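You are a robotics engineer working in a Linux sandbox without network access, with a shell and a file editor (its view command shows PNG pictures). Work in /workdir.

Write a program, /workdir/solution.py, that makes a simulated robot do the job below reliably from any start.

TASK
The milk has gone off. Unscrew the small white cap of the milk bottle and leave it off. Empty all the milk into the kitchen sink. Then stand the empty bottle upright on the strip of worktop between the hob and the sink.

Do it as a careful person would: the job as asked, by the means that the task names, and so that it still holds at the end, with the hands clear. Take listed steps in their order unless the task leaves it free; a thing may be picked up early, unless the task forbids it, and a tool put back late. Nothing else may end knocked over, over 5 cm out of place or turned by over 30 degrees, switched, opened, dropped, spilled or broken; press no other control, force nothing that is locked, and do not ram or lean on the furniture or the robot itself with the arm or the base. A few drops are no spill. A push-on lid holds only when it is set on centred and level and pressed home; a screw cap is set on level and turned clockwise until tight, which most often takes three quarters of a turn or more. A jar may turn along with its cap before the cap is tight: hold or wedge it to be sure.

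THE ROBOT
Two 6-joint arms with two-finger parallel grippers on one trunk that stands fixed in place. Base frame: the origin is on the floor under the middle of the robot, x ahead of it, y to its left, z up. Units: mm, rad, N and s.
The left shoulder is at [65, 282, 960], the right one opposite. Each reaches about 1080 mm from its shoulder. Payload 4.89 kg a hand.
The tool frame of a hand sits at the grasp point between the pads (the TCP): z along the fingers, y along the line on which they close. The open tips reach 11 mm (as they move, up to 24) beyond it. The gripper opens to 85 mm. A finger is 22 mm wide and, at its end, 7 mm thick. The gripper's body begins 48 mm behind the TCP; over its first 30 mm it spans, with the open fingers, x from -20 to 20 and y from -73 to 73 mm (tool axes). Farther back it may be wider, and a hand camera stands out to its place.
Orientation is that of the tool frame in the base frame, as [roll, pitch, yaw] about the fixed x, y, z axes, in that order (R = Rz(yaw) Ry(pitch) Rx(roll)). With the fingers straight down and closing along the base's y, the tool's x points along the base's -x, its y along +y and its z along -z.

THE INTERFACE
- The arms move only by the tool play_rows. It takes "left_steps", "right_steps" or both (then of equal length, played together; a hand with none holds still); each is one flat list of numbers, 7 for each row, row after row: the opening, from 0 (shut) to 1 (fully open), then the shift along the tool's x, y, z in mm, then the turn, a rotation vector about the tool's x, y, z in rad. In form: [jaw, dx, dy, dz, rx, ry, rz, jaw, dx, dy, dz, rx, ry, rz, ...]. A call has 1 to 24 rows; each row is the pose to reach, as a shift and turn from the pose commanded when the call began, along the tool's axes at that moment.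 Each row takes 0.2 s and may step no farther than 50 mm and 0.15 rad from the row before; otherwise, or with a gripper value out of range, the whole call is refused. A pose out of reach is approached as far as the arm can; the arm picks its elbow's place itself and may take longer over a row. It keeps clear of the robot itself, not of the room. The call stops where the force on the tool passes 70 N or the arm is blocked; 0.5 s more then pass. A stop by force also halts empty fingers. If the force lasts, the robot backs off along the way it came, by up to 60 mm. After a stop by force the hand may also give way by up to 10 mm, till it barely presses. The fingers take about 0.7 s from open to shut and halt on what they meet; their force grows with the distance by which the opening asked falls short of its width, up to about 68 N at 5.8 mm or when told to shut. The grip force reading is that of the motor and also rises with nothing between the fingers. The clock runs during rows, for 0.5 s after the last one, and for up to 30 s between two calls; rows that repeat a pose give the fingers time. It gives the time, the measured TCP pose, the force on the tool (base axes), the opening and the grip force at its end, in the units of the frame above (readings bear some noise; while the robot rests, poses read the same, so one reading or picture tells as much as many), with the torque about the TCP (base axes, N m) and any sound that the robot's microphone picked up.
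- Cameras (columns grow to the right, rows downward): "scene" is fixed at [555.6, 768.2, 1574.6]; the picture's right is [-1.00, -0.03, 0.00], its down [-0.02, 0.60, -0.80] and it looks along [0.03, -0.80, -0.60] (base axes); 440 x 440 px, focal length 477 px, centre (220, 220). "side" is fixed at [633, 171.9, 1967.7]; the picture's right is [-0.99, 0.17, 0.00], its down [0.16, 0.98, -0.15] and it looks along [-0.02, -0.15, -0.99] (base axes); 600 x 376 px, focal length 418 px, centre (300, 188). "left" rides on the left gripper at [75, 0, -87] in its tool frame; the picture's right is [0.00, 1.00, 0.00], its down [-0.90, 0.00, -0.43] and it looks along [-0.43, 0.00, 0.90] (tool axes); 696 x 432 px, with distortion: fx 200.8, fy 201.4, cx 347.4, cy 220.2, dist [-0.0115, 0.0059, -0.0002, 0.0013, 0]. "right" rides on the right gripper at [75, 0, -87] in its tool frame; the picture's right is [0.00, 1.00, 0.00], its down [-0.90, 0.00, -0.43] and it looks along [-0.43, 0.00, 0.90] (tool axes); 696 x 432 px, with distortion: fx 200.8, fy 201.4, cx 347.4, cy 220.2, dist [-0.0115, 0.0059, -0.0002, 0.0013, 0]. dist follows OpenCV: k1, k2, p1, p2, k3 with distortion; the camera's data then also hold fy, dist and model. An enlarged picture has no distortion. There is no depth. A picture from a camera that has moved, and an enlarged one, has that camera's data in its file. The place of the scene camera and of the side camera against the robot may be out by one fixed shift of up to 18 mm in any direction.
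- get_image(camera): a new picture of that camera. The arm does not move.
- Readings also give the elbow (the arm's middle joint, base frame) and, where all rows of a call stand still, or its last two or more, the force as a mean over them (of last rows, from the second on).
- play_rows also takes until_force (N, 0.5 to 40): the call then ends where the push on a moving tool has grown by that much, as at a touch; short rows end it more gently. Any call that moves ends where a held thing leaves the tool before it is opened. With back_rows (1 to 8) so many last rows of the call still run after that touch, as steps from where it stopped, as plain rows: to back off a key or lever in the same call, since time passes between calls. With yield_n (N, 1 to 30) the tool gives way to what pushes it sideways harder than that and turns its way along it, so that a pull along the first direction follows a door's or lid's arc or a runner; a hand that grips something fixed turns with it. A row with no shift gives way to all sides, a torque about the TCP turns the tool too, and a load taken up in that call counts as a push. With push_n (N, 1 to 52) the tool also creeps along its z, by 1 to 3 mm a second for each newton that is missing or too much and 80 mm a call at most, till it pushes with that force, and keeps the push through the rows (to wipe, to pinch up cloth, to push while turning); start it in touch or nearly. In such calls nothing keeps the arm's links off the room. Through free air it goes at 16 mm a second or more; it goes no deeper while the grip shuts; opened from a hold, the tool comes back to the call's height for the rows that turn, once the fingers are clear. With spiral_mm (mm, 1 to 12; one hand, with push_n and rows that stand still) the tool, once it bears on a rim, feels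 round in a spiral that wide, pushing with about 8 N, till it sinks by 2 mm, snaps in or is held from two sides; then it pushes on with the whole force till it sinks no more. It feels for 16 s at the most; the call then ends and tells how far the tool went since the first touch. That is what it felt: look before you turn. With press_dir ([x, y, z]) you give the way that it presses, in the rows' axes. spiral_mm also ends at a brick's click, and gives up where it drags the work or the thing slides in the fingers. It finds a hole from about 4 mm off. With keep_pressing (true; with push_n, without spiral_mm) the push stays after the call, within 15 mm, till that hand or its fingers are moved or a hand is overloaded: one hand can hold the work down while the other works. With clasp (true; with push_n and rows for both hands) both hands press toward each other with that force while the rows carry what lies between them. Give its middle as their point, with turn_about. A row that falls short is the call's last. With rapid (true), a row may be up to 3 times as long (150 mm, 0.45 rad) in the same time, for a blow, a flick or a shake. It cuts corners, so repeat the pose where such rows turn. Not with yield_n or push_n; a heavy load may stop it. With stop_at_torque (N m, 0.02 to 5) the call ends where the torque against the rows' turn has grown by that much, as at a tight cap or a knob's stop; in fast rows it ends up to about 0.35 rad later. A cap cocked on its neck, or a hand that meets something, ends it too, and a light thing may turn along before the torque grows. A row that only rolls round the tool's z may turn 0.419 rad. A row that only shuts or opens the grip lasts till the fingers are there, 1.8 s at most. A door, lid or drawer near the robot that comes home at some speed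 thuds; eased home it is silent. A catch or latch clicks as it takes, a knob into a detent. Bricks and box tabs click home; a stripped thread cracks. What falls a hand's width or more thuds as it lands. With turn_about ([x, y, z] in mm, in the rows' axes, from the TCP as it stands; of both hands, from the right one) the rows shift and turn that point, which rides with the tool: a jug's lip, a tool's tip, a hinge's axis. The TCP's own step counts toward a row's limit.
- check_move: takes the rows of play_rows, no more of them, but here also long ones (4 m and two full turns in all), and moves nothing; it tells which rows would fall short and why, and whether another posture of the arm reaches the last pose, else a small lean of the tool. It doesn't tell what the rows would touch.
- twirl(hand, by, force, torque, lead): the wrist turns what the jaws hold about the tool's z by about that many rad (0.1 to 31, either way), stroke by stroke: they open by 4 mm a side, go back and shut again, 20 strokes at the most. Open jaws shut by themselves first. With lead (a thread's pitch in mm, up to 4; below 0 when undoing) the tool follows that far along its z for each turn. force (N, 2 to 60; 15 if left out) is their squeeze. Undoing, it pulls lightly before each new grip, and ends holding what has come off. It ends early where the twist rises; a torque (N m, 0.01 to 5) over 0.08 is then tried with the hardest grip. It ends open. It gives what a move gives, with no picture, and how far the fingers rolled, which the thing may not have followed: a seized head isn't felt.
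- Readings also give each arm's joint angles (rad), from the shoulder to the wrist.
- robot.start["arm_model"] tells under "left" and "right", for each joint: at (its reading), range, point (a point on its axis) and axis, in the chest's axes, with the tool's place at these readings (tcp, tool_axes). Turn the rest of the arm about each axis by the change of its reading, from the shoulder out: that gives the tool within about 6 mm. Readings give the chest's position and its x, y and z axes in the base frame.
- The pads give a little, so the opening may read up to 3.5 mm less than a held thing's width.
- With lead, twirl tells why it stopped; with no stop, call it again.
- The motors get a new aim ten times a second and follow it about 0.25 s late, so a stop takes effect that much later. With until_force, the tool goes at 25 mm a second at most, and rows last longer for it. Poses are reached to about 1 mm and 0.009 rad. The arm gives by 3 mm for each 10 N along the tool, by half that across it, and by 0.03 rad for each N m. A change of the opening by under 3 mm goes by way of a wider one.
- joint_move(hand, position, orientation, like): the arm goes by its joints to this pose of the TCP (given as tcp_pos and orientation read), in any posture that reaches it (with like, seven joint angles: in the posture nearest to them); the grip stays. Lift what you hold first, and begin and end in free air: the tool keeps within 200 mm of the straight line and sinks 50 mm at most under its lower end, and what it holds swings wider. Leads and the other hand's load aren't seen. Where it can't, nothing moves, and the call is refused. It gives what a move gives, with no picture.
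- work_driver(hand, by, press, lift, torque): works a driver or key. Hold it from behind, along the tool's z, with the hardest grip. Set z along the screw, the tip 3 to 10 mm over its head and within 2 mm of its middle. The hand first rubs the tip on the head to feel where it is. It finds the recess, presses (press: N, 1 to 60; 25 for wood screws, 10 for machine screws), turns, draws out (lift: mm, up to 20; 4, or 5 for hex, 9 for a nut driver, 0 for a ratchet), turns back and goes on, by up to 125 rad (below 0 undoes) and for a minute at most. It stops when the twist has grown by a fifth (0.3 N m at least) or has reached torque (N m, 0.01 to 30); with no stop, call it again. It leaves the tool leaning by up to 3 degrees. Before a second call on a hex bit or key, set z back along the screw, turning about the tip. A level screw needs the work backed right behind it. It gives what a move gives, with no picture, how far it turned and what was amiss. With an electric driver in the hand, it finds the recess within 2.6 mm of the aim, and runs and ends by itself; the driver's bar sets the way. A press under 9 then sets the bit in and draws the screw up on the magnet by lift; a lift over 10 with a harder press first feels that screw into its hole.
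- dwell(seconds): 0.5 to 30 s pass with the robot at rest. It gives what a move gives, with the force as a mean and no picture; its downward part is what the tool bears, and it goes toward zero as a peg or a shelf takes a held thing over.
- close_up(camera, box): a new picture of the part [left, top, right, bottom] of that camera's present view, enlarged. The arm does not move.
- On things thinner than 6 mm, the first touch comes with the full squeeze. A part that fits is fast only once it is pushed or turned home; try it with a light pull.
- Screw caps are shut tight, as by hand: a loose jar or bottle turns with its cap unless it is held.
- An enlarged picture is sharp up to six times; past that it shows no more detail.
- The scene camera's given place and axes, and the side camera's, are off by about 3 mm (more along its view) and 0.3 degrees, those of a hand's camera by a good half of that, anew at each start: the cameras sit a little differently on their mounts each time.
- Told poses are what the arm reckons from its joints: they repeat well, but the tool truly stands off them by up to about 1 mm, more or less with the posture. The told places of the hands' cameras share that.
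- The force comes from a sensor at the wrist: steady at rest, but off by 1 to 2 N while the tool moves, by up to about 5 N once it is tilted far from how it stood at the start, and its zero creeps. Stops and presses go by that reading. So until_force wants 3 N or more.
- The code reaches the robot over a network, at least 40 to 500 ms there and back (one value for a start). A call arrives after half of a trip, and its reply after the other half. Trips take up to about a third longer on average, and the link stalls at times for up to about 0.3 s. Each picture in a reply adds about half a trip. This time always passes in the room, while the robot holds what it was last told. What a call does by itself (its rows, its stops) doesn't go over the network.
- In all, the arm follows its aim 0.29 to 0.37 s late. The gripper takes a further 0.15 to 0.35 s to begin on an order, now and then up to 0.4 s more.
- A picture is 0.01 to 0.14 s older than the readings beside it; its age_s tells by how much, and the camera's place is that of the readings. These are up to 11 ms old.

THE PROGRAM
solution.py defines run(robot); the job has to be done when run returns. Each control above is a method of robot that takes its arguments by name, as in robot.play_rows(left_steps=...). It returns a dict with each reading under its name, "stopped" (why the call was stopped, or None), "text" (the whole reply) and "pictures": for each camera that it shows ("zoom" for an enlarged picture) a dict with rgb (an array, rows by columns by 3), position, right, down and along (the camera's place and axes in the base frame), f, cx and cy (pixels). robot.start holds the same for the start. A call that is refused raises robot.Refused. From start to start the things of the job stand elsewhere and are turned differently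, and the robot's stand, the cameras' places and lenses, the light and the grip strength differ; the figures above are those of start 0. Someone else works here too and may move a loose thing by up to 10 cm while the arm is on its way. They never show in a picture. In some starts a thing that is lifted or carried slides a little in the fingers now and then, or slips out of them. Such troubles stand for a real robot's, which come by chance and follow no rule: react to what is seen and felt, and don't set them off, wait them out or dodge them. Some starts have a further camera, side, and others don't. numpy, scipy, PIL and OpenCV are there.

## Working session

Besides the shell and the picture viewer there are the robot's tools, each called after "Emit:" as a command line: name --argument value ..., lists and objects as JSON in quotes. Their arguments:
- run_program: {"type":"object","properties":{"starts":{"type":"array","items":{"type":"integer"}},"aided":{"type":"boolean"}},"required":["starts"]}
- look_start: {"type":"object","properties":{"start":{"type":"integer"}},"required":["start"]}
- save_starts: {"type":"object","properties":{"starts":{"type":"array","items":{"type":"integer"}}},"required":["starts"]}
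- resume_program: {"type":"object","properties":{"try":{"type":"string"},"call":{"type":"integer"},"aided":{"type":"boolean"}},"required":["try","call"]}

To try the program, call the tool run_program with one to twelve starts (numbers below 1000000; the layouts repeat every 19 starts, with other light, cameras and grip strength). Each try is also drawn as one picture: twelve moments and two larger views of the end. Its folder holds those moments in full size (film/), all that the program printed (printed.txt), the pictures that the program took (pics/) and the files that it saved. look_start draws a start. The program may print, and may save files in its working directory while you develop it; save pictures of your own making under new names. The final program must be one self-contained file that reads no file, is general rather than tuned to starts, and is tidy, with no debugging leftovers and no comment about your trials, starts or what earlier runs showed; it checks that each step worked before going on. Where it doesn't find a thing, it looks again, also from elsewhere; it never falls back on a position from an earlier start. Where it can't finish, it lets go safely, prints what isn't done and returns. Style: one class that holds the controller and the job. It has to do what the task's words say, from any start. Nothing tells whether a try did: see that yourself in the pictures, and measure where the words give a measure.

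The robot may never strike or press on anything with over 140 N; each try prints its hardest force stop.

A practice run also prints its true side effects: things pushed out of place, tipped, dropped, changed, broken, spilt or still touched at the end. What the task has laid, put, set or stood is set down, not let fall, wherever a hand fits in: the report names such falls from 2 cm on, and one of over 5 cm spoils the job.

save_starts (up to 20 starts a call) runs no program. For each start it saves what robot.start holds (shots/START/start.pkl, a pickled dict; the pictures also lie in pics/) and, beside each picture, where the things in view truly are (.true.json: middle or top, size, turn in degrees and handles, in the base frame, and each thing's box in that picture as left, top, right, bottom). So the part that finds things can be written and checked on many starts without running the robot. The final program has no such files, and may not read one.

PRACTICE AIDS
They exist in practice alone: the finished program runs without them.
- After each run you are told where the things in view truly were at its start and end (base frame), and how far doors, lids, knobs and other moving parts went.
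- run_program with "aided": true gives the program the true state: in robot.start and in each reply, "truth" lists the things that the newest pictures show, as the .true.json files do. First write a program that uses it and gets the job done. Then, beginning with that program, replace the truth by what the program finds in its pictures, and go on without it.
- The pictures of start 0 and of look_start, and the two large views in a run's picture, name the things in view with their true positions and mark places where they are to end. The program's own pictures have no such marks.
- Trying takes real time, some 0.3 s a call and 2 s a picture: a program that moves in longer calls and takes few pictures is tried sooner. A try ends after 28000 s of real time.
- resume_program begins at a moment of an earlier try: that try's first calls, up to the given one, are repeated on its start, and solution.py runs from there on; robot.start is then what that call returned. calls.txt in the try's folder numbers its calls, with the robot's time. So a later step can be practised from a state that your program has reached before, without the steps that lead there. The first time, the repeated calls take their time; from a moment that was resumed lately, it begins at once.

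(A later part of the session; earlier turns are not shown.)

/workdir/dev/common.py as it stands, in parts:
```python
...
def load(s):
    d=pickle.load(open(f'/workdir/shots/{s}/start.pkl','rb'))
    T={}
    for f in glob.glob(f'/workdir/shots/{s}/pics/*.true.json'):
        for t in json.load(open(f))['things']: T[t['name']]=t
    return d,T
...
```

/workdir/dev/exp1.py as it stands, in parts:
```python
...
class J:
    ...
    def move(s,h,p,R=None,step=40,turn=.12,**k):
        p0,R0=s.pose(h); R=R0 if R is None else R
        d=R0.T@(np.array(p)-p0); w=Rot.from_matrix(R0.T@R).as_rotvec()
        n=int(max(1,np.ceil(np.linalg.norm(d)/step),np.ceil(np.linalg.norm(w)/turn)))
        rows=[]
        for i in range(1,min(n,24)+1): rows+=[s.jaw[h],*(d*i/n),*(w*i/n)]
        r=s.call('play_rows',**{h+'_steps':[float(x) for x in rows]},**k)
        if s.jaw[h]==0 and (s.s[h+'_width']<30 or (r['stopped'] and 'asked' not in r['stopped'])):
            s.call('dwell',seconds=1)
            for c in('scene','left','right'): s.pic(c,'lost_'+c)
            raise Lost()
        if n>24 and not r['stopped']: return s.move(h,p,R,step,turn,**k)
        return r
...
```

Emit:
run_program --starts '[1,2,3,4,5,6,7,8,9,10,15,16]' --aided true

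```text
start 1: the program ran to its end; ended at 127 s after 61 calls; force stops 0; side effects: none; picture: runs/006_start1/film.png
truly, at the start (base frame, mm): milk bottle middle [730.0, 266.0, 1020.0], turned 59.0 degrees; sink bowl middle [887.0, -140.0, 752.0], turned -90.0 degrees; worktop by the hob top [780.0, 250.0, 910.0], turned -90.0 degrees
truly, at the end (base frame, mm): milk bottle middle [751.0, 251.0, 1020.0], turned 58.0 degrees; sink bowl middle [887.0, -140.0, 752.0], turned -90.0 degrees; worktop by the hob top [780.0, 250.0, 910.0], turned -90.0 degrees; milk bottle cap middle [620.0, 440.0, 917.0], turned -77.0 degrees; back hob knob middle [710.0, 445.0, 920.0], turned to 240.0 degrees (shut 240.0, open 0.0); oven cloth middle [821.0, 642.0, 1165.0], its own corners [[740.0, 641.0, 1111.0], [885.0, 636.0, 1103.0], [895.0, 650.0, 1118.0], [756.0, 643.0, 1108.0]], 12% lying open; serving spoon middle [1049.0, 105.0, 1031.0], turned -90.0 degrees; front hob knob middle [710.0, 545.0, 920.0], turned to 240.0 degrees (shut 240.0, open 0.0); program dial middle [594.0, 467.0, 762.0], turned to 0.0 degrees (shut 0.0, open 315.0); skimmer middle [1076.0, 137.0, 1038.0], turned -69.0 degrees; garlic bulb middle [1067.0, 216.0, 934.0], turned -90.0 degrees; garlic bulb middle [1067.0, 258.0, 934.0], turned -89.0 degrees; utensil holder middle [1088.0, 105.0, 980.0], turned -90.0 degrees
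truly, parts that move: back hob knob turns from 240 (shut) to 0 (open) degrees: 240 at the start, 240 to 240 on the way, 240 at the end; fan slider slides from 0 (shut) to 36 (open) mm: 0 at the start, 0 to 0 on the way, 0 at the end; program dial turns from 0 (shut) to 315 (open) degrees: 0 at the start, 0 to 0 on the way, 0 at the end; front hob knob turns from 240 (shut) to 0 (open) degrees: 240 at the start, 240 to 240 on the way, 240 at the end; oven door turns from 0 (shut) to 88 (open) degrees: -0 at the start, -0 to -0 on the way, -0 at the end; kitchen tap spout turns from 0 (shut) to 60 (open) degrees: 0 at the start, 0 to 0 on the way, 0 at the end; kitchen tap lever turns from 0 (shut) to 40 (open) degrees: 0 at the start, 0 to 0 on the way, 0 at the end; kitchen window handle turns from 0 (shut) to 90 (open) degrees: 90 at the start, 90 to 90 on the way, 90 at the end

start 2: the program ran to its end; ended at 126 s after 61 calls; force stops 0; side effects: none; picture: runs/006_start2/film.png
truly, at the start (base frame, mm): milk bottle middle [702.0, 255.0, 1020.0], turned -63.0 degrees; sink bowl middle [886.0, -140.0, 752.0], turned -90.0 degrees; worktop by the hob top [780.0, 250.0, 910.0], turned -90.0 degrees; milk bottle cap middle [702.0, 255.0, 1126.0], turned -63.0 degrees
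truly, at the end (base frame, mm): milk bottle middle [772.0, 270.0, 1020.0], turned -63.0 degrees; sink bowl middle [886.0, -140.0, 752.0], turned -90.0 degrees; worktop by the hob top [780.0, 250.0, 910.0], turned -90.0 degrees; milk bottle cap middle [620.0, 439.0, 917.0], turned 153.0 degrees; back hob knob middle [710.0, 445.0, 920.0], turned to 240.0 degrees (shut 240.0, open 0.0); kitchen window handle middle [275.0, 678.0, 1280.0], turned to 90.0 degrees (shut 0.0, open 90.0); oven cloth middle [821.0, 642.0, 1165.0], its own corners [[740.0, 641.0, 1111.0], [886.0, 635.0, 1103.0], [895.0, 650.0, 1118.0], [756.0, 643.0, 1108.0]], 12% lying open; serving spoon middle [1049.0, 105.0, 1031.0], turned -90.0 degrees; front hob knob middle [710.0, 545.0, 920.0], turned to 240.0 degrees (shut 240.0, open 0.0); skimmer middle [1076.0, 136.0, 1038.0], turned -70.0 degrees; program dial middle [594.0, 467.0, 762.0], turned to 0.0 degrees (shut 0.0, open 315.0); garlic bulb middle [1067.0, 215.0, 934.0], turned -90.0 degrees
truly, parts that move: back hob knob turns from 240 (shut) to 0 (open) degrees: 240 at the start, 240 to 240 on the way, 240 at the end; fan slider slides from 0 (shut) to 36 (open) mm: 0 at the start, 0 to 0 on the way, 0 at the end; program dial turns from 0 (shut) to 315 (open) degrees: 0 at the start, 0 to 0 on the way, 0 at the end; washer start button slides from 0 (shut) to 2 (open) mm: -0 at the start, -0 to -0 on the way, -0 at the end; washer power button slides from 0 (shut) to 2 (open) mm: -0 at the start, -0 to -0 on the way, -0 at the end; front hob knob turns from 240 (shut) to 0 (open) degrees: 240 at the start, 240 to 240 on the way, 240 at the end; oven door turns from 0 (shut) to 88 (open) degrees: -0 at the start, -0 to -0 on the way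, -0 at the end; kitchen window handle turns from 0 (shut) to 90 (open) degrees: 90 at the start, 90 to 90 on the way, 90 at the end

start 3: the program ran to its end; ended at 134 s after 61 calls; force stops 0; side effects: milk bottle tipped; picture: runs/006_start3/film.png
truly, at the start (base frame, mm): milk bottle middle [707.0, 259.0, 1020.0], turned -19.0 degrees; sink bowl middle [887.0, -190.0, 752.0], turned -90.0 degrees; worktop by the hob top [780.0, 200.0, 910.0], turned -90.0 degrees; milk bottle cap middle [707.0, 259.0, 1126.0], turned -19.0 degrees; kitchen window handle middle [275.0, 628.0, 1280.0], turned to 90.0 degrees (shut 0.0, open 90.0)
truly, at the end (base frame, mm): milk bottle middle [659.0, 207.0, 940.0], turned 130.0 degrees; sink bowl middle [887.0, -190.0, 752.0], turned -90.0 degrees; worktop by the hob top [780.0, 200.0, 910.0], turned -90.0 degrees; milk bottle cap middle [620.0, 390.0, 917.0], turned -153.0 degrees; back hob knob middle [710.0, 395.0, 920.0], turned to 240.0 degrees (shut 240.0, open 0.0); kitchen window handle middle [275.0, 628.0, 1280.0], turned to 90.0 degrees (shut 0.0, open 90.0); oven cloth middle [821.0, 592.0, 1165.0], its own corners [[740.0, 591.0, 1111.0], [885.0, 586.0, 1103.0], [895.0, 600.0, 1118.0], [756.0, 593.0, 1108.0]], 12% lying open; serving spoon middle [1049.0, 55.0, 1031.0], turned -90.0 degrees; front hob knob middle [710.0, 495.0, 920.0], turned to 240.0 degrees (shut 240.0, open 0.0); program dial middle [594.0, 417.0, 762.0], turned to 0.0 degrees (shut 0.0, open 315.0); skimmer middle [1076.0, 87.0, 1038.0], turned -69.0 degrees; garlic bulb middle [1067.0, 166.0, 934.0], turned -90.0 degrees
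truly, parts that move: kitchen window handle turns from 0 (shut) to 90 (open) degrees: 90 at the start, 90 to 90 on the way, 90 at the end; back hob knob turns from 240 (shut) to 0 (open) degrees: 240 at the start, 240 to 240 on the way, 240 at the end; fan slider slides from 0 (shut) to 36 (open) mm: 0 at the start, 0 to 0 on the way, 0 at the end; program dial turns from 0 (shut) to 315 (open) degrees: 0 at the start, 0 to 0 on the way, 0 at the end; front hob knob turns from 240 (shut) to 0 (open) degrees: 240 at the start, 240 to 240 on the way, 240 at the end; washer power button slides from 0 (shut) to 2 (open) mm: -0 at the start, -0 to -0 on the way, -0 at the end; oven door turns from 0 (shut) to 88 (open) degrees: -0 at the start, -0 to -0 on the way, -0 at the end; soap drawer slides from 0 (shut) to 170 (open) mm: 0 at the start, 0 to 0 on the way, 0 at the end

start 4: the program ran to its end; ended at 134 s after 61 calls; force stops 0; side effects: none; picture: runs/006_start4/film.png
truly, at the start (base frame, mm): milk bottle middle [732.0, 216.0, 1020.0], turned 92.0 degrees; sink bowl middle [886.0, -140.0, 752.0], turned -90.0 degrees; worktop by the hob top [780.0, 250.0, 910.0], turned -90.0 degrees; milk bottle cap middle [732.0, 216.0, 1126.0], turned 92.0 degrees; kitchen window handle middle [275.0, 678.0, 1280.0], turned to 90.0 degrees (shut 0.0, open 90.0)
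truly, at the end (base frame, mm): milk bottle middle [749.0, 251.0, 1020.0], turned 93.0 degrees; sink bowl middle [886.0, -140.0, 752.0], turned -90.0 degrees; worktop by the hob top [780.0, 250.0, 910.0], turned -90.0 degrees; milk bottle cap middle [619.0, 439.0, 917.0], turned -43.0 degrees; back hob knob middle [710.0, 445.0, 920.0], turned to 240.0 degrees (shut 240.0, open 0.0); kitchen window handle middle [275.0, 678.0, 1280.0], turned to 90.0 degrees (shut 0.0, open 90.0); oven cloth middle [821.0, 642.0, 1165.0], its own corners [[740.0, 641.0, 1111.0], [886.0, 635.0, 1103.0], [895.0, 650.0, 1118.0], [756.0, 643.0, 1108.0]], 12% lying open; serving spoon middle [1049.0, 105.0, 1031.0], turned -90.0 degrees; front hob knob middle [710.0, 545.0, 920.0], turned to 240.0 degrees (shut 240.0, open 0.0); program dial middle [594.0, 467.0, 762.0], turned to 0.0 degrees (shut 0.0, open 315.0); skimmer middle [1076.0, 136.0, 1038.0], turned -70.0 degrees; garlic bulb middle [1067.0, 215.0, 934.0], turned -90.0 degrees; garlic bulb middle [1067.0, 257.0, 934.0], turned -89.0 degrees; utensil holder middle [1088.0, 105.0, 980.0], turned -90.0 degrees
truly, parts that move: kitchen window handle turns from 0 (shut) to 90 (open) degrees: 90 at the start, 90 to 90 on the way, 90 at the end; back hob knob turns from 240 (shut) to 0 (open) degrees: 240 at the start, 240 to 240 on the way, 240 at the end; fan slider slides from 0 (shut) to 36 (open) mm: 0 at the start, 0 to 0 on the way, 0 at the end; front hob knob turns from 240 (shut) to 0 (open) degrees: 240 at the start, 240 to 240 on the way, 240 at the end; oven door turns from 0 (shut) to 88 (open) degrees: -0 at the start, -0 to -0 on the way, -0 at the end; program dial turns from 0 (shut) to 315 (open) degrees: 0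 at the start, 0 to 0 on the way, 0 at the end; kitchen tap spout turns from 0 (shut) to 60 (open) degrees: 0 at the start, 0 to 0 on the way, 0 at the end; kitchen tap lever turns from 0 (shut) to 40 (open) degrees: 0 at the start, 0 to 0 on the way, 0 at the end

start 5: the program ran to its end; ended at 127 s after 61 calls; force stops 0; side effects: none; picture: runs/006_start5/film.png
truly, at the start (base frame, mm): milk bottle middle [711.0, 256.0, 1020.0], turned 161.0 degrees; sink bowl middle [886.0, -140.0, 752.0], turned -90.0 degrees; worktop by the hob top [780.0, 250.0, 910.0], turned -90.0 degrees; milk bottle cap middle [711.0, 256.0, 1126.0], turned 161.0 degrees
truly, at the end (base frame, mm): milk bottle middle [751.0, 249.0, 1020.0], turned 161.0 degrees; sink bowl middle [886.0, -140.0, 752.0], turned -90.0 degrees; worktop by the hob top [780.0, 250.0, 910.0], turned -90.0 degrees; milk bottle cap middle [619.0, 440.0, 917.0], turned 26.0 degrees; back hob knob middle [710.0, 445.0, 920.0], turned to 240.0 degrees (shut 240.0, open 0.0); kitchen window handle middle [275.0, 678.0, 1280.0], turned to 90.0 degrees (shut 0.0, open 90.0); oven cloth middle [821.0, 642.0, 1165.0], its own corners [[740.0, 641.0, 1111.0], [886.0, 635.0, 1103.0], [895.0, 650.0, 1118.0], [756.0, 643.0, 1108.0]], 12% lying open; serving spoon middle [1049.0, 105.0, 1031.0], turned -90.0 degrees; front hob knob middle [710.0, 545.0, 920.0], turned to 240.0 degrees (shut 240.0, open 0.0); program dial middle [594.0, 467.0, 762.0], turned to 0.0 degrees (shut 0.0, open 315.0); skimmer middle [1076.0, 136.0, 1038.0], turned -70.0 degrees; garlic bulb middle [1067.0, 215.0, 934.0], turned -90.0 degrees; utensil holder middle [1088.0, 105.0, 980.0], turned -90.0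 degrees; garlic bulb middle [1067.0, 257.0, 934.0], turned -89.0 degrees
truly, parts that move: back hob knob turns from 240 (shut) to 0 (open) degrees: 240 at the start, 240 to 240 on the way, 240 at the end; fan slider slides from 0 (shut) to 36 (open) mm: 0 at the start, 0 to 0 on the way, 0 at the end; program dial turns from 0 (shut) to 315 (open) degrees: 0 at the start, 0 to 0 on the way, 0 at the end; washer start button slides from 0 (shut) to 2 (open) mm: -0 at the start, -0 to -0 on the way, -0 at the end; washer power button slides from 0 (shut) to 2 (open) mm: -0 at the start, -0 to -0 on the way, -0 at the end; front hob knob turns from 240 (shut) to 0 (open) degrees: 240 at the start, 240 to 240 on the way, 240 at the end; oven door turns from 0 (shut) to 88 (open) degrees: -0 at the start, -0 to -0 on the way, -0 at the end; kitchen tap spout turns from 0 (shut) to 60 (open) degrees: 0 at the start, 0 to 0 on the way, 0 at the end

start 6: the program ran to its end; ended at 140 s after 61 calls; force stops 0; side effects: none; picture: runs/006_start6/film.png
truly, at the start (base frame, mm): milk bottle middle [684.0, 200.0, 1020.0], turned -118.0 degrees; sink bowl middle [836.0, -140.0, 752.0], turned -90.0 degrees; worktop by the hob top [730.0, 250.0, 910.0], turned -90.0 degrees; milk bottle cap middle [684.0, 200.0, 1126.0], turned -118.0 degrees; back hob knob middle [660.0, 445.0, 920.0], turned to 240.0 degrees (shut 240.0, open 0.0)
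truly, at the end (base frame, mm): milk bottle middle [701.0, 251.0, 1020.0], turned -118.0 degrees; sink bowl middle [836.0, -140.0, 752.0], turned -90.0 degrees; worktop by the hob top [730.0, 250.0, 910.0], turned -90.0 degrees; milk bottle cap middle [569.0, 440.0, 917.0], turned 104.0 degrees; back hob knob middle [660.0, 445.0, 920.0], turned to 240.0 degrees (shut 240.0, open 0.0); oven cloth middle [771.0, 642.0, 1165.0], its own corners [[690.0, 641.0, 1111.0], [836.0, 635.0, 1103.0], [845.0, 650.0, 1118.0], [706.0, 643.0, 1108.0]], 12% lying open; serving spoon middle [999.0, 105.0, 1031.0], turned -90.0 degrees; front hob knob middle [660.0, 545.0, 920.0], turned to 240.0 degrees (shut 240.0, open 0.0); program dial middle [544.0, 467.0, 762.0], turned to 0.0 degrees (shut 0.0, open 315.0); skimmer middle [1026.0, 136.0, 1038.0], turned -70.0 degrees; garlic bulb middle [1017.0, 215.0, 934.0], turned -90.0 degrees; utensil holder middle [1038.0, 105.0, 980.0], turned -90.0 degrees; garlic bulb middle [1017.0, 257.0, 934.0], turned -89.0 degrees
truly, parts that move: back hob knob turns from 240 (shut) to 0 (open) degrees: 240 at the start, 240 to 240 on the way, 240 at the end; fan slider slides from 0 (shut) to 36 (open) mm: 0 at the start, 0 to 0 on the way, 0 at the end; front hob knob turns from 240 (shut) to 0 (open) degrees: 240 at the start, 240 to 240 on the way, 240 at the end; oven door turns from 0 (shut) to 88 (open) degrees: -0 at the start, -0 to -0 on the way, -0 at the end; program dial turns from 0 (shut) to 315 (open) degrees: 0 at the start, 0 to 0 on the way, 0 at the end; kitchen tap spout turns from 0 (shut) to 60 (open) degrees: 0 at the start, 0 to 0 on the way, 0 at the end; kitchen tap lever turns from 0 (shut) to 40 (open) degrees: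 0 at the start, 0 to 0 on the way, 0 at the end; kitchen window handle turns from 0 (shut) to 90 (open) degrees: 90 at the start, 90 to 90 on the way, 90 at the end

start 7: the program ran to its end; ended at 123 s after 61 calls; force stops 0; side effects: milk bottle tipped; picture: runs/006_start7/film.png
truly, at the start (base frame, mm): milk bottle middle [724.0, 265.0, 1020.0], turned 30.0 degrees; sink bowl middle [886.0, -190.0, 752.0], turned -90.0 degrees; worktop by the hob top [780.0, 200.0, 910.0], turned -90.0 degrees; milk bottle cap middle [724.0, 265.0, 1126.0], turned 30.0 degrees; back hob knob middle [710.0, 395.0, 920.0], turned to 240.0 degrees (shut 240.0, open 0.0); kitchen window handle middle [275.0, 628.0, 1280.0], turned to 90.0 degrees (shut 0.0, open 90.0); oven cloth middle [821.0, 592.0, 1165.0], its own corners [[740.0, 591.0, 1111.0], [886.0, 585.0, 1103.0], [895.0, 600.0, 1118.0], [756.0, 593.0, 1108.0]], 12% lying open; front hob knob middle [710.0, 495.0, 920.0], turned to 240.0 degrees (shut 240.0, open 0.0)
truly, at the end (base frame, mm): milk bottle middle [691.0, 160.0, 940.0], turned 134.0 degrees; sink bowl middle [886.0, -190.0, 752.0], turned -90.0 degrees; worktop by the hob top [780.0, 200.0, 910.0], turned -90.0 degrees; milk bottle cap middle [621.0, 390.0, 917.0], turned -101.0 degrees; back hob knob middle [710.0, 395.0, 920.0], turned to 240.0 degrees (shut 240.0, open 0.0); kitchen window handle middle [275.0, 628.0, 1280.0], turned to 90.0 degrees (shut 0.0, open 90.0); oven cloth middle [821.0, 592.0, 1165.0], its own corners [[740.0, 591.0, 1111.0], [886.0, 585.0, 1103.0], [895.0, 600.0, 1118.0], [756.0, 593.0, 1108.0]], 12% lying open; serving spoon middle [1049.0, 55.0, 1031.0], turned -90.0 degrees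; front hob knob middle [710.0, 495.0, 920.0], turned to 240.0 degrees (shut 240.0, open 0.0); program dial middle [594.0, 417.0, 762.0], turned to 0.0 degrees (shut 0.0, open 315.0); skimmer middle [1076.0, 86.0, 1038.0], turned -70.0 degrees; garlic bulb middle [1067.0, 165.0, 934.0], turned -90.0 degrees
truly, parts that move: back hob knob turns from 240 (shut) to 0 (open) degrees: 240 at the start, 240 to 240 on the way, 240 at the end; kitchen window handle turns from 0 (shut) to 90 (open) degrees: 90 at the start, 90 to 90 on the way, 90 at the end; front hob knob turns from 240 (shut) to 0 (open) degrees: 240 at the start, 240 to 240 on the way, 240 at the end; fan slider slides from 0 (shut) to 36 (open) mm: 0 at the start, 0 to 0 on the way, 0 at the end; program dial turns from 0 (shut) to 315 (open) degrees: 0 at the start, 0 to 0 on the way, 0 at the end; oven door turns from 0 (shut) to 88 (open) degrees: -0 at the start, -0 to -0 on the way, -0 at the end; kitchen tap spout turns from 0 (shut) to 60 (open) degrees: 0 at the start, 0 to 0 on the way, 0 at the end; kitchen tap lever turns from 0 (shut) to 40 (open) degrees: 0 at the start, 0 to 0 on the way, 0 at the end

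start 8: the program ran to its end; ended at 126 s after 61 calls; force stops 0; side effects: none; picture: runs/006_start8/film.png
truly, at the start (base frame, mm): milk bottle middle [756.0, 223.0, 1020.0], turned 74.0 degrees; sink bowl middle [936.0, -140.0, 752.0], turned -90.0 degrees; worktop by the hob top [830.0, 250.0, 910.0], turned -90.0 degrees
truly, at the end (base frame, mm): milk bottle middle [800.0, 249.0, 1020.0], turned 78.0 degrees; sink bowl middle [936.0, -140.0, 752.0], turned -90.0 degrees; worktop by the hob top [830.0, 250.0, 910.0], turned -90.0 degrees; milk bottle cap middle [671.0, 441.0, 917.0], turned -59.0 degrees; back hob knob middle [760.0, 445.0, 920.0], turned to 240.0 degrees (shut 240.0, open 0.0); kitchen window handle middle [325.0, 678.0, 1280.0], turned to 90.0 degrees (shut 0.0, open 90.0); oven cloth middle [871.0, 642.0, 1165.0], its own corners [[790.0, 641.0, 1111.0], [936.0, 635.0, 1103.0], [945.0, 650.0, 1118.0], [806.0, 643.0, 1108.0]], 12% lying open; serving spoon middle [1099.0, 105.0, 1031.0], turned -90.0 degrees; front hob knob middle [760.0, 545.0, 920.0], turned to 240.0 degrees (shut 240.0, open 0.0); program dial middle [644.0, 467.0, 762.0], turned to 0.0 degrees (shut 0.0, open 315.0); skimmer middle [1126.0, 136.0, 1038.0], turned -70.0 degrees; garlic bulb middle [1117.0, 215.0, 934.0], turned -90.0 degrees
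truly, parts that move: back hob knob turns from 240 (shut) to 0 (open) degrees: 240 at the start, 240 to 240 on the way, 240 at the end; fan slider slides from 0 (shut) to 36 (open) mm: 0 at the start, 0 to 0 on the way, 0 at the end; washer start button slides from 0 (shut) to 2 (open) mm: -0 at the start, -0 to -0 on the way, -0 at the end; washer power button slides from 0 (shut) to 2 (open) mm: -0 at the start, -0 to -0 on the way, -0 at the end; program dial turns from 0 (shut) to 315 (open) degrees: 0 at the start, 0 to 0 on the way, 0 at the end; front hob knob turns from 240 (shut) to 0 (open) degrees: 240 at the start, 240 to 240 on the way, 240 at the end; oven door turns from 0 (shut) to 88 (open) degrees: -0 at the start, -0 to -0 on the way, -0 at the end; kitchen window handle turns from 0 (shut) to 90 (open) degrees: 90 at the start, 90 to 90 on the way, 90 at the end

start 9: the program ran to its end; ended at 124 s after 61 calls; force stops 0; side effects: none; picture: runs/006_start9/film.png
truly, at the start (base frame, mm): milk bottle middle [711.0, 244.0, 1020.0], turned -73.0 degrees; sink bowl middle [887.0, -90.0, 752.0], turned -90.0 degrees; worktop by the hob top [780.0, 300.0, 910.0], turned -90.0 degrees; milk bottle cap middle [711.0, 244.0, 1126.0], turned -73.0 degrees
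truly, at the end (base frame, mm): milk bottle middle [750.0, 299.0, 1020.0], turned -67.0 degrees; sink bowl middle [887.0, -90.0, 752.0], turned -90.0 degrees; worktop by the hob top [780.0, 300.0, 910.0], turned -90.0 degrees; milk bottle cap middle [620.0, 490.0, 917.0], turned 153.0 degrees; back hob knob middle [710.0, 495.0, 920.0], turned to 240.0 degrees (shut 240.0, open 0.0); oven cloth middle [821.0, 692.0, 1165.0], its own corners [[740.0, 691.0, 1111.0], [885.0, 686.0, 1103.0], [895.0, 700.0, 1118.0], [756.0, 693.0, 1108.0]], 12% lying open; serving spoon middle [1049.0, 155.0, 1031.0], turned -90.0 degrees; front hob knob middle [710.0, 595.0, 920.0], turned to 240.0 degrees (shut 240.0, open 0.0); skimmer middle [1076.0, 187.0, 1038.0], turned -69.0 degrees; program dial middle [594.0, 517.0, 762.0], turned to 0.0 degrees (shut 0.0, open 315.0); garlic bulb middle [1067.0, 266.0, 934.0], turned -90.0 degrees; utensil holder middle [1088.0, 155.0, 980.0], turned -90.0 degrees; garlic bulb middle [1067.0, 308.0, 934.0], turned -89.0 degrees
truly, parts that move: back hob knob turns from 240 (shut) to 0 (open) degrees: 240 at the start, 240 to 240 on the way, 240 at the end; fan slider slides from 0 (shut) to 36 (open) mm: 0 at the start, 0 to 0 on the way, 0 at the end; program dial turns from 0 (shut) to 315 (open) degrees: 0 at the start, 0 to 0 on the way, 0 at the end; front hob knob turns from 240 (shut) to 0 (open) degrees: 240 at the start, 240 to 240 on the way, 240 at the end; oven door turns from 0 (shut) to 88 (open) degrees: -0 at the start, -0 to -0 on the way, -0 at the end; kitchen tap spout turns from 0 (shut) to 60 (open) degrees: 0 at the start, 0 to 0 on the way, 0 at the end; kitchen tap lever turns from 0 (shut) to 40 (open) degrees: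 0 at the start, 0 to 0 on the way, 0 at the end; kitchen window handle turns from 0 (shut) to 90 (open) degrees: 90 at the start, 90 to 90 on the way, 90 at the end

start 10: the program ran to its end; ended at 119 s after 61 calls; force stops 0; side effects: none; picture: runs/006_start10/film.png
truly, at the start (base frame, mm): milk bottle middle [674.0, 327.0, 1020.0], turned -112.0 degrees; sink bowl middle [836.0, -90.0, 752.0], turned -90.0 degrees; worktop by the hob top [730.0, 300.0, 910.0], turned -90.0 degrees; milk bottle cap middle [674.0, 327.0, 1126.0], turned -112.0 degrees; back hob knob middle [660.0, 495.0, 920.0], turned to 240.0 degrees (shut 240.0, open 0.0)
truly, at the end (base frame, mm): milk bottle middle [700.0, 300.0, 1020.0], turned -111.0 degrees; sink bowl middle [836.0, -90.0, 752.0], turned -90.0 degrees; worktop by the hob top [730.0, 300.0, 910.0], turned -90.0 degrees; milk bottle cap middle [570.0, 490.0, 917.0], turned 109.0 degrees; back hob knob middle [660.0, 495.0, 920.0], turned to 240.0 degrees (shut 240.0, open 0.0); oven cloth middle [771.0, 692.0, 1165.0], its own corners [[690.0, 691.0, 1111.0], [836.0, 685.0, 1103.0], [845.0, 700.0, 1118.0], [706.0, 693.0, 1108.0]], 12% lying open; serving spoon middle [999.0, 155.0, 1031.0], turned -90.0 degrees; front hob knob middle [660.0, 595.0, 920.0], turned to 240.0 degrees (shut 240.0, open 0.0); program dial middle [544.0, 517.0, 762.0], turned to 0.0 degrees (shut 0.0, open 315.0); skimmer middle [1026.0, 186.0, 1038.0], turned -70.0 degrees; garlic bulb middle [1017.0, 265.0, 934.0], turned -90.0 degrees; utensil holder middle [1038.0, 155.0, 980.0], turned -90.0 degrees; garlic bulb middle [1017.0, 307.0, 934.0], turned -89.0 degrees
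truly, parts that move: back hob knob turns from 240 (shut) to 0 (open) degrees: 240 at the start, 240 to 240 on the way, 240 at the end; fan slider slides from 0 (shut) to 36 (open) mm: 0 at the start, 0 to 0 on the way, 0 at the end; program dial turns from 0 (shut) to 315 (open) degrees: 0 at the start, 0 to 0 on the way, 0 at the end; front hob knob turns from 240 (shut) to 0 (open) degrees: 240 at the start, 240 to 240 on the way, 240 at the end; oven door turns from 0 (shut) to 88 (open) degrees: -0 at the start, -0 to -0 on the way, -0 at the end; kitchen tap spout turns from 0 (shut) to 60 (open) degrees: 0 at the start, 0 to 0 on the way, 0 at the end; kitchen tap lever turns from 0 (shut) to 40 (open) degrees: 0 at the start, 0 to 0 on the way, 0 at the end; kitchen window handle turns from 0 (shut) to 90 (open) degrees: 90 at the start, 90 to 90 on the way, 90 at the end

start 15: the program ran to its end; ended at 132 s after 61 calls; force stops 0; side effects: none; picture: runs/006_start15/film.png
truly, at the start (base frame, mm): milk bottle middle [737.0, 222.0, 1020.0], turned 161.0 degrees; sink bowl middle [886.0, -90.0, 752.0], turned -90.0 degrees; worktop by the hob top [780.0, 300.0, 910.0], turned -90.0 degrees; milk bottle cap middle [737.0, 222.0, 1126.0], turned 161.0 degrees
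truly, at the end (base frame, mm): milk bottle middle [750.0, 300.0, 1020.0], turned 161.0 degrees; sink bowl middle [886.0, -90.0, 752.0], turned -90.0 degrees; worktop by the hob top [780.0, 300.0, 910.0], turned -90.0 degrees; milk bottle cap middle [621.0, 489.0, 917.0], turned 25.0 degrees; back hob knob middle [710.0, 495.0, 920.0], turned to 240.0 degrees (shut 240.0, open 0.0); oven cloth middle [821.0, 692.0, 1165.0], its own corners [[740.0, 691.0, 1111.0], [886.0, 685.0, 1103.0], [895.0, 700.0, 1118.0], [756.0, 693.0, 1108.0]], 12% lying open; serving spoon middle [1049.0, 155.0, 1031.0], turned -90.0 degrees; front hob knob middle [710.0, 595.0, 920.0], turned to 240.0 degrees (shut 240.0, open 0.0); program dial middle [594.0, 517.0, 762.0], turned to 0.0 degrees (shut 0.0, open 315.0); skimmer middle [1076.0, 186.0, 1038.0], turned -70.0 degrees; garlic bulb middle [1067.0, 265.0, 934.0], turned -90.0 degrees; utensil holder middle [1088.0, 155.0, 980.0], turned -90.0 degrees; garlic bulb middle [1067.0, 307.0, 934.0], turned -89.0 degrees
truly, parts that move: back hob knob turns from 240 (shut) to 0 (open) degrees: 240 at the start, 240 to 240 on the way, 240 at the end; fan slider slides from 0 (shut) to 36 (open) mm: 0 at the start, 0 to 0 on the way, 0 at the end; front hob knob turns from 240 (shut) to 0 (open) degrees: 240 at the start, 240 to 240 on the way, 240 at the end; oven door turns from 0 (shut) to 88 (open) degrees: -0 at the start, -0 to -0 on the way, -0 at the end; kitchen tap spout turns from 0 (shut) to 60 (open) degrees: 0 at the start, 0 to 0 on the way, 0 at the end; kitchen tap lever turns from 0 (shut) to 40 (open) degrees: 0 at the start, 0 to 0 on the way, 0 at the end; kitchen window handle turns from 0 (shut) to 90 (open) degrees: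 90 at the start, 90 to 90 on the way, 90 at the end; program dial turns from 0 (shut) to 315 (open) degrees: 0 at the start, 0 to 0 on the way, 0 at the end

start 16: the program ran to its end; ended at 131 s after 61 calls; force stops 0; side effects: none; picture: runs/006_start16/film.png
truly, at the start (base frame, mm): milk bottle middle [764.0, 152.0, 1020.0], turned -69.0 degrees; sink bowl middle [936.0, -190.0, 752.0], turned -90.0 degrees; worktop by the hob top [830.0, 200.0, 910.0], turned -90.0 degrees
truly, at the end (base frame, mm): milk bottle middle [802.0, 200.0, 1020.0], turned -68.0 degrees; sink bowl middle [936.0, -190.0, 752.0], turned -90.0 degrees; worktop by the hob top [830.0, 200.0, 910.0], turned -90.0 degrees; milk bottle cap middle [670.0, 390.0, 917.0], turned 159.0 degrees; back hob knob middle [760.0, 395.0, 920.0], turned to 240.0 degrees (shut 240.0, open 0.0); oven cloth middle [871.0, 592.0, 1165.0], its own corners [[790.0, 591.0, 1111.0], [936.0, 585.0, 1103.0], [945.0, 600.0, 1118.0], [806.0, 593.0, 1108.0]], 12% lying open; front hob knob middle [760.0, 495.0, 920.0], turned to 240.0 degrees (shut 240.0, open 0.0); serving spoon middle [1099.0, 55.0, 1031.0], turned -90.0 degrees; program dial middle [644.0, 417.0, 762.0], turned to 0.0 degrees (shut 0.0, open 315.0); skimmer middle [1126.0, 86.0, 1038.0], turned -70.0 degrees; garlic bulb middle [1117.0, 165.0, 934.0], turned -90.0 degrees
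truly, parts that move: back hob knob turns from 240 (shut) to 0 (open) degrees: 240 at the start, 240 to 240 on the way, 240 at the end; fan slider slides from 0 (shut) to 36 (open) mm: 0 at the start, 0 to 0 on the way, 0 at the end; washer start button slides from 0 (shut) to 2 (open) mm: -0 at the start, -0 to -0 on the way, -0 at the end; program dial turns from 0 (shut) to 315 (open) degrees: 0 at the start, 0 to 0 on the way, 0 at the end; front hob knob turns from 240 (shut) to 0 (open) degrees: 240 at the start, 240 to 240 on the way, 240 at the end; oven door turns from 0 (shut) to 88 (open) degrees: -0 at the start, -0 to -0 on the way, -0 at the end; kitchen tap spout turns from 0 (shut) to 60 (open) degrees: 0 at the start, 0 to 0 on the way, 0 at the end; kitchen tap lever turns from 0 (shut) to 40 (open) degrees: 0 at the start, 0 to 0 on the way, 0 at the end
```

```bash
cd /workdir/runs; for s in 3; do echo == $s; grep -vE 'get_image|close_up|^$' 006_start$s/printed.txt | sed 's/\.0\b//g; s/play_rows //' | cut -c1-170; done; for s in 7 2; do echo == $s; grep -vE 'get_image|close_up|^$' 006_start$s/printed.txt | grep -v ' left ' | sed 's/\.0\b//g; s/play_rows //' | sed "s/, ('cap.*//" | cut -c1-130 | tail -16; done; grep -h '!!' 006_*/printed.txt | sed 's/[0-9]\+/N/g' | cut -c1-150| sort | uniq -c
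```

```text
== 3
1 left 2.1 [[630.1, 199.7, 1259.4], [-0.2, 0.1, -0.2], 85.2, 0] [('tle', [707, 259, 1020], 0), ('cap', [707, 259, 1126], 0)]
4 joint_move right 7 [[436.1, -71.7, 1180.1], [-2.6, -4.1, 0], 85.2, 0] [('tle', [707, 259, 1020], 0), ('cap', [707, 259, 1126], 0)]
7 right 10.4 [[559.8, 123.4, 1020.1], [-2.4, -3.8, 0.9], 85.2, 0.1] [('tle', [707, 259, 1020], 0), ('cap', [707, 259, 1126], 0)]
10 right 12.9 [[634, 191, 1019.1], [-2.4, -3.6, 0.2], 85.2, 0.1] [('tle', [707, 259, 1020], 0), ('cap', [707, 259, 1126], 0)]
12 right 14.8 [[666.9, 221.9, 1020], [-2.7, -3.5, 0.9], 85.2, 0.1] [('tle', [707, 259, 1020], 0), ('cap', [707, 259, 1126], 0)]
14 right 16.8 [[706.3, 259.2, 1020.1], [-2.3, -4, 0.3], 85.2, 0] [('tle', [707, 259, 1020], 0), ('cap', [707, 259, 1126], 0)]
16 right 20 [[706.4, 258.7, 1020], [-2.8, -3.9, 0.2], 61.2, 63.8] [('tle', [707, 259, 1020], 0), ('cap', [707, 259, 1126], 0)]
18 left 22.8 [[707.4, 259.1, 1175.1], [-0.3, 0.1, -0.1], 85.2, 0] [('tle', [707, 259, 1020], 0), ('cap', [707, 259, 1126], 0)]
21 left 25.5 [[706.7, 259, 1140.9], [-0.2, 0.5, 0.3], 85.2, 0] [('tle', [707, 259, 1020], 0), ('cap', [707, 259, 1126], 0)]
22 left 28.3 [[706.8, 259.1, 1141.1], [-0.2, 0.5, 0.1], 42.3, 62.4] [('tle', [707, 259, 1020], 0), ('cap', [707, 259, 1126], 0)]
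23 twirl left 53.7 [[706.2, 259.2, 1149.9], [0, 0.2, -0.5], 42, 63.5] [('tle', [707, 259, 1020], 0), ('cap', [706, 259, 1135], 0)]
   !! ['fingers rolled: -6.632', 'strokes: 3', 'stopped: it has come off its thread and is still held'] it has come off its thread and is still held
24 left 55.2 [[706.6, 259.3, 1174.3], [-0.1, 0.3, -0.2], 42, 63.7] [('tle', [707, 259, 1020], 0), ('cap', [706, 259, 1159], 0)]
27 left 61.7 [[620.1, 390.2, 1174.8], [0, 0.3, 0.1], 42, 63.3] [('tle', [707, 259, 1020], 0), ('cap', [620, 390, 1160], 0)]
28 left 63.8 [[620, 389.7, 955.8], [-0.1, 0.7, 0.2], 42, 63.1] [('tle', [707, 259, 1020], 0), ('cap', [620, 390, 941], 0)]
29 left 67.4 [[620.2, 389.8, 932.4], [-0.1, 0.2, 0.8], 42, 63.7] [('tle', [707, 259, 1020], 0), ('cap', [620, 390, 917], 0)]
   !! ["stopped in row 14 (left hand): the force on the tool changed by as much as was asked; the commanded pose now lies on the row's line, as far along as the tool got"
30 left 69.1 [[620.2, 389.7, 932.4], [-0.3, 0.3, 0.2], 60, 0.1] [('tle', [707, 259, 1020], 0), ('cap', [620, 390, 917], 0)]
31 left 70.8 [[619.6, 390, 1060.3], [-0.4, 0.2, -0.3], 60, 0.1] [('tle', [707, 259, 1020], 0), ('cap', [620, 390, 917], 0)]
34 left 73.8 [[529.8, 350.4, 1249.2], [-0.2, 0.4, -0.2], 60, 0.1] [('tle', [707, 259, 1020], 0), ('cap', [620, 390, 917], 0)]
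36 dwell right 76.1 [[706.4, 258.8, 1020], [-2.3, -3.4, 0.3], 61.2, 62.5] [('tle', [707, 259, 1020], 0), ('cap', [620, 390, 917], 0)]
37 right 78.3 [[706.6, 258.9, 1044.9], [-2, -3.7, -6.6], 61.2, 63.3] [('tle', [707, 259, 1045], 0), ('cap', [620, 390, 917], 0)]
39 dwell right 80.5 [[706.6, 258.9, 1044.6], [-2.3, -3.8, -6.4], 61.2, 63.5] [('tle', [707, 259, 1045], 0), ('cap', [620, 390, 917], 0)]
40 right 85 [[794.8, -89.9, 1046.7], [-2.4, -3.5, -6.2], 59.7, 64.7] [('tle', [805, -81, 1022], 24), ('cap', [620, 390, 917], 0)]
42 right 89.3 [[795.8, -89, 1019.4], [-2, -3.4, -5.7], 59.7, 64.3] [('tle', [790, -64, 1008], 65), ('cap', [620, 390, 917], 0)]
43 right 95 [[796, -89.2, 1019.9], [-2.4, -3, -5.5], 59.7, 65.3] [('tle', [789, -62, 1016], 80), ('cap', [620, 390, 917], 0)]
44 right 100.9 [[795.7, -89.3, 1020.5], [-2.4, -3.3, -2.6], 59.7, 63.8] [('tle', [788, -62, 1024], 95), ('cap', [620, 390, 917], 0)]
45 right 105.8 [[795.2, -89.3, 1020.1], [-1.9, -3.7, -2.4], 59.7, 63.6] [('tle', [789, -63, 1029], 107), ('cap', [620, 390, 917], 0)]
46 right 109.4 [[794.9, -88.7, 1044.6], [-2.4, -3.3, -1.5], 59.7, 62.8] [('tle', [793, -67, 1063], 131), ('cap', [620, 390, 917], 0)]
47 dwell right 112.2 [[794.9, -88.8, 1044.6], [-2.5, -3.3, -1.9], 59.7, 62.7] [('tle', [793, -67, 1063], 131), ('cap', [620, 390, 917], 0)]
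48 dwell right 115 [[794.9, -88.8, 1044.6], [-2.3, -3.2, -2.1], 59.7, 63.7] [('tle', [793, -67, 1063], 131), ('cap', [620, 390, 917], 0)]
50 right 120.4 [[795.4, -89.1, 1044.9], [-2.3, -3.3, -1.4], 59.7, 62.5] [('tle', [805, -80, 1020], 24), ('cap', [620, 390, 917], 0)]
52 right 124.8 [[748.8, 200.2, 1045.9], [-1.8, -5.6, 3.6], 59.7, 63.4] [('tle', [759, 209, 1021], 24), ('cap', [620, 390, 917], 0)]
54 right 126.8 [[748.3, 200.4, 1045.8], [-2.2, -4.7, 1.9], 59.7, 63.1] [('tle', [759, 209, 1021], 24), ('cap', [620, 390, 917], 0)]
   !! ["stopped in row 3 (right hand): the force on the tool changed by as much as was asked; the commanded pose now lies on the row's line, as far along as the tool got"
55 right 128.5 [[748.5, 199.9, 1045.5], [-1.9, -3.7, -0.3], 85.2, 0] [('tle', [752, 203, 1019], 29), ('cap', [620, 390, 917], 0)]
57 right 131.6 [[639, 98.2, 1045.1], [-1.5, -2.9, 0.5], 85.2, 0.2] [('tle', [661, 204, 941], 90), ('cap', [620, 390, 917], 0)]
== 7
37 right 72.5 [[724, 265.4, 1045.7], [-3.2, 1.7, 4], 60.8, 69.5] [('tle', [724, 265, 1020], 0)
39 dwell right 74.4 [[724, 265.4, 1045.7], [-3.4, 1.9, 4.1], 60.8, 70.4] [('tle', [724, 265, 1020], 0)
40 right 79 [[795.3, -89.2, 1043.8], [-3.6, 1.1, -2.3], 58.8, 71.2] [('tle', [803, -82, 1020], 23)
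42 right 82.8 [[795.7, -89, 1020.1], [-3.6, 0.7, -2.1], 58.8, 70.6] [('tle', [789, -66, 1009], 66)
43 right 88.4 [[795.7, -89.4, 1021], [-2.9, 0.8, -1.3], 58.8, 71] [('tle', [787, -64, 1017], 81)
44 right 94 [[795, -89.4, 1020.3], [-3.1, 0.8, 1.4], 58.8, 69.4] [('tle', [786, -64, 1023], 95)
45 right 98.8 [[795.4, -89.5, 1020.5], [-3, 1.4, 2.4], 58.8, 69] [('tle', [788, -65, 1029], 108)
46 right 102.1 [[795.3, -89, 1044.3], [-3.1, 0.5, 2.6], 58.8, 68.7] [('tle', [792, -70, 1063], 133)
47 dwell right 104.8 [[795.2, -89.1, 1044.3], [-3.2, 1, 2.3], 58.8, 68.4] [('tle', [792, -70, 1063], 133)
48 dwell right 107.5 [[795.2, -89, 1044.4], [-2.8, 0.9, 2.1], 58.8, 67.9] [('tle', [792, -70, 1063], 133)
50 right 112.6 [[795.1, -89.4, 1044.7], [-2.9, 0.7, 2.4], 58.8, 68] [('tle', [803, -82, 1021], 24)
52 right 116.6 [[749.9, 200, 1045.6], [-2.7, -1.1, 8.7], 58.8, 68.6] [('tle', [758, 207, 1022], 24)
54 right 118.1 [[749.6, 200.1, 1045.6], [-2, 0.5, 6.2], 58.8, 68.8] [('tle', [758, 207, 1022], 24)
   !! ["stopped in row 3 (right hand): the force on the tool changed by as much as was asked; the commanded pose now lies on the r
55 right 119.7 [[749.6, 200, 1045.6], [-2.9, 0.8, 4.4], 84.8, 0] [('tle', [752, 202, 1020], 28)
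57 right 122.3 [[640.3, 97.6, 1045.2], [-2.9, 0.9, 4.8], 84.8, 0] [('tle', [690, 161, 940], 90)
== 2
37 right 74.5 [[702.4, 254.6, 1045.3], [4.1, 1.8, -0.5], 58.8, 58.2] [('tle', [704, 256, 1020], 0)
39 dwell right 76.5 [[702.4, 254.5, 1045.2], [3.7, 1.5, -0.2], 58.8, 72.6] [('tle', [704, 256, 1020], 0)
40 right 80.6 [[792.9, -41.6, 1044.1], [3.6, 1.6, -5.6], 58.8, 72.8] [('tle', [798, -36, 1018], 13)
42 right 84.6 [[791.6, -42.2, 1019.4], [4.1, 1.8, -6.3], 58.8, 73.4] [('tle', [780, -20, 1008], 64)
43 right 90.2 [[792.5, -42.3, 1019.8], [3.7, 2.4, -5.3], 58.8, 72.5] [('tle', [779, -19, 1015], 80)
44 right 95.9 [[792.1, -42.3, 1020.5], [3.1, 2.7, -2.7], 58.8, 71.4] [('tle', [779, -19, 1024], 96)
45 right 100.5 [[792.4, -42.3, 1020.1], [2.9, 2.3, -1.5], 58.8, 71.4] [('tle', [780, -19, 1029], 109)
46 right 104 [[792.1, -42.1, 1044], [4.2, 2, -1.9], 58.8, 71.2] [('tle', [785, -24, 1063], 136)
47 dwell right 106.7 [[792.1, -42.1, 1044.3], [4, 1.7, -1.8], 58.8, 70.3] [('tle', [785, -24, 1064], 136)
48 dwell right 109.4 [[792.1, -42, 1044.3], [3.9, 2.2, -1.5], 58.8, 70.6] [('tle', [785, -24, 1064], 136)
50 right 114.6 [[791.9, -42.2, 1045.4], [3.5, 1.9, -1.4], 58.8, 70.6] [('tle', [795, -38, 1014], 13)
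52 right 118.8 [[749.6, 248.5, 1054.5], [5.7, -2.9, 15.9], 58.8, 70.1] [('tle', [754, 251, 1023], 13)
54 right 120.4 [[749.7, 249.7, 1054.4], [4.7, 1.9, 1.6], 58.8, 69.7] [('tle', [754, 253, 1023], 13)
   !! ["stopped in row 3 (right hand): the force on the tool changed by as much as was asked; the commanded pose now lies on the r
55 right 122.1 [[749.5, 250.7, 1053.8], [3.7, 1.7, 0.9], 85.3, 0.1] [('tle', [782, 269, 1022], 5)
57 right 124.9 [[643.7, 143.5, 1053.8], [3.6, 2.2, 0.5], 85.3, 0] [('tle', [772, 270, 1020], 0)
     12    !! ["stopped in row N (left hand): the force on the tool changed by as much as was asked; the commanded pose now lies on the row's line, as far alo
     12    !! ["stopped in row N (right hand): the force on the tool changed by as much as was asked; the commanded pose now lies on the row's line, as far al
     12    !! ['fingers rolled: -N.N', 'strokes: N', 'stopped: it has come off its thread and is still held'] it has come off its thread and is still held
```

```bash
cd /workdir && cat > dev/sheetp.py <<'E'
import sys, cv2, numpy as np, pickle
out,cols,H=sys.argv[1],int(sys.argv[2]),int(sys.argv[3]); ims=[]
for f in sys.argv[4:]:
    im=pickle.load(open(f,'rb'))[0]['rgb'][:,:,::-1].copy(); k=H/im.shape[0]; im=cv2.resize(im,(round(im.shape[1]*k),H),interpolation=cv2.INTER_AREA)
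    p=f.split('/'); cv2.putText(im,p[-2][4:]+' '+p[-1][:-4],(3,14),0,.5,(0,0,255),1); ims.append(im)
rows=[np.hstack(ims[i:i+cols]) for i in range(0,len(ims),cols)]; W=max(r.shape[1] for r in rows)
cv2.imwrite(out,np.vstack([np.pad(r,((0,0),(0,W-r.shape[1]),(0,0))) for r in rows]))
E
python3 dev/sheetp.py dev/a.png 4 290 runs/006_start{2,3,7}/{r4b,r5,r6,r6b}.pkl; cd runs; for s in 1 4 5 6 8 9 10 15 16; do echo -n "$s: "; grep -E '^(37|40|52) ' 006_start$s/printed.txt | sed 's/\.0\b//g; s/play_rows right//' | sed "s/, ('cap.*//" | sed -E 's/\[\[[^]]*, ([0-9.]+)\], \[[^]]*, ([-0-9.]+)\].*tle., \[[^]]*, ([0-9]+)\]/\1 \2 \3/' | tr '\n' '|'; echo; done
```

```text
1: 37  73 1043.9 -2.9 1045, 0)|40  78.9 1045.3 -2.4 1046, 0)|52  116.8 1045.1 2.3 1046, 0)|
4: 37  78.2 1044.8 -8.4 1045, 0)|40  84.2 1044.6 -8 1045, 0)|52  123.3 1043.9 -3.5 1044, 0)|
5: 37  73 1045.1 -6.1 1045, 0)|40  79 1044.5 -6.5 1044, 0)|52  117.2 1042.9 -1.5 1042, 0)|
6: 37  80.9 1045.2 -9.7 1045, 0)|40  87 1044.9 -9.7 1044, 0)|52  127.9 1043.3 -5.4 1043, 0)|
8: 37  72.5 1044.9 -10.2 1044, 0)|40  78.1 1044.9 -9.5 1045, 0)|52  116 1043.7 -5.8 1043, 0)|
9: 37  73.2 1044.8 -4.4 1029, 0)|40  78.5 1045.4 -4.1 1029, 0)|52  116.4 1044 1.1 1028, 1)|
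10: 37  67.4 1044.3 -9 1044, 0)|40  73.3 1047.5 -8.7 1048, 0)|52  110.2 1044.7 -3.9 1045, 0)|
15: 37  76.7 1044 -4.2 1045, 0)|40  82.2 1046.6 -3.5 1047, 0)|52  121.6 1043.4 0.5 1044, 0)|
16: 37  75.9 1045.3 -4.7 1045, 0)|40  81.4 1044.7 -4.4 1044, 0)|52  120.2 1043.4 -0.6 1042, 0)|
```

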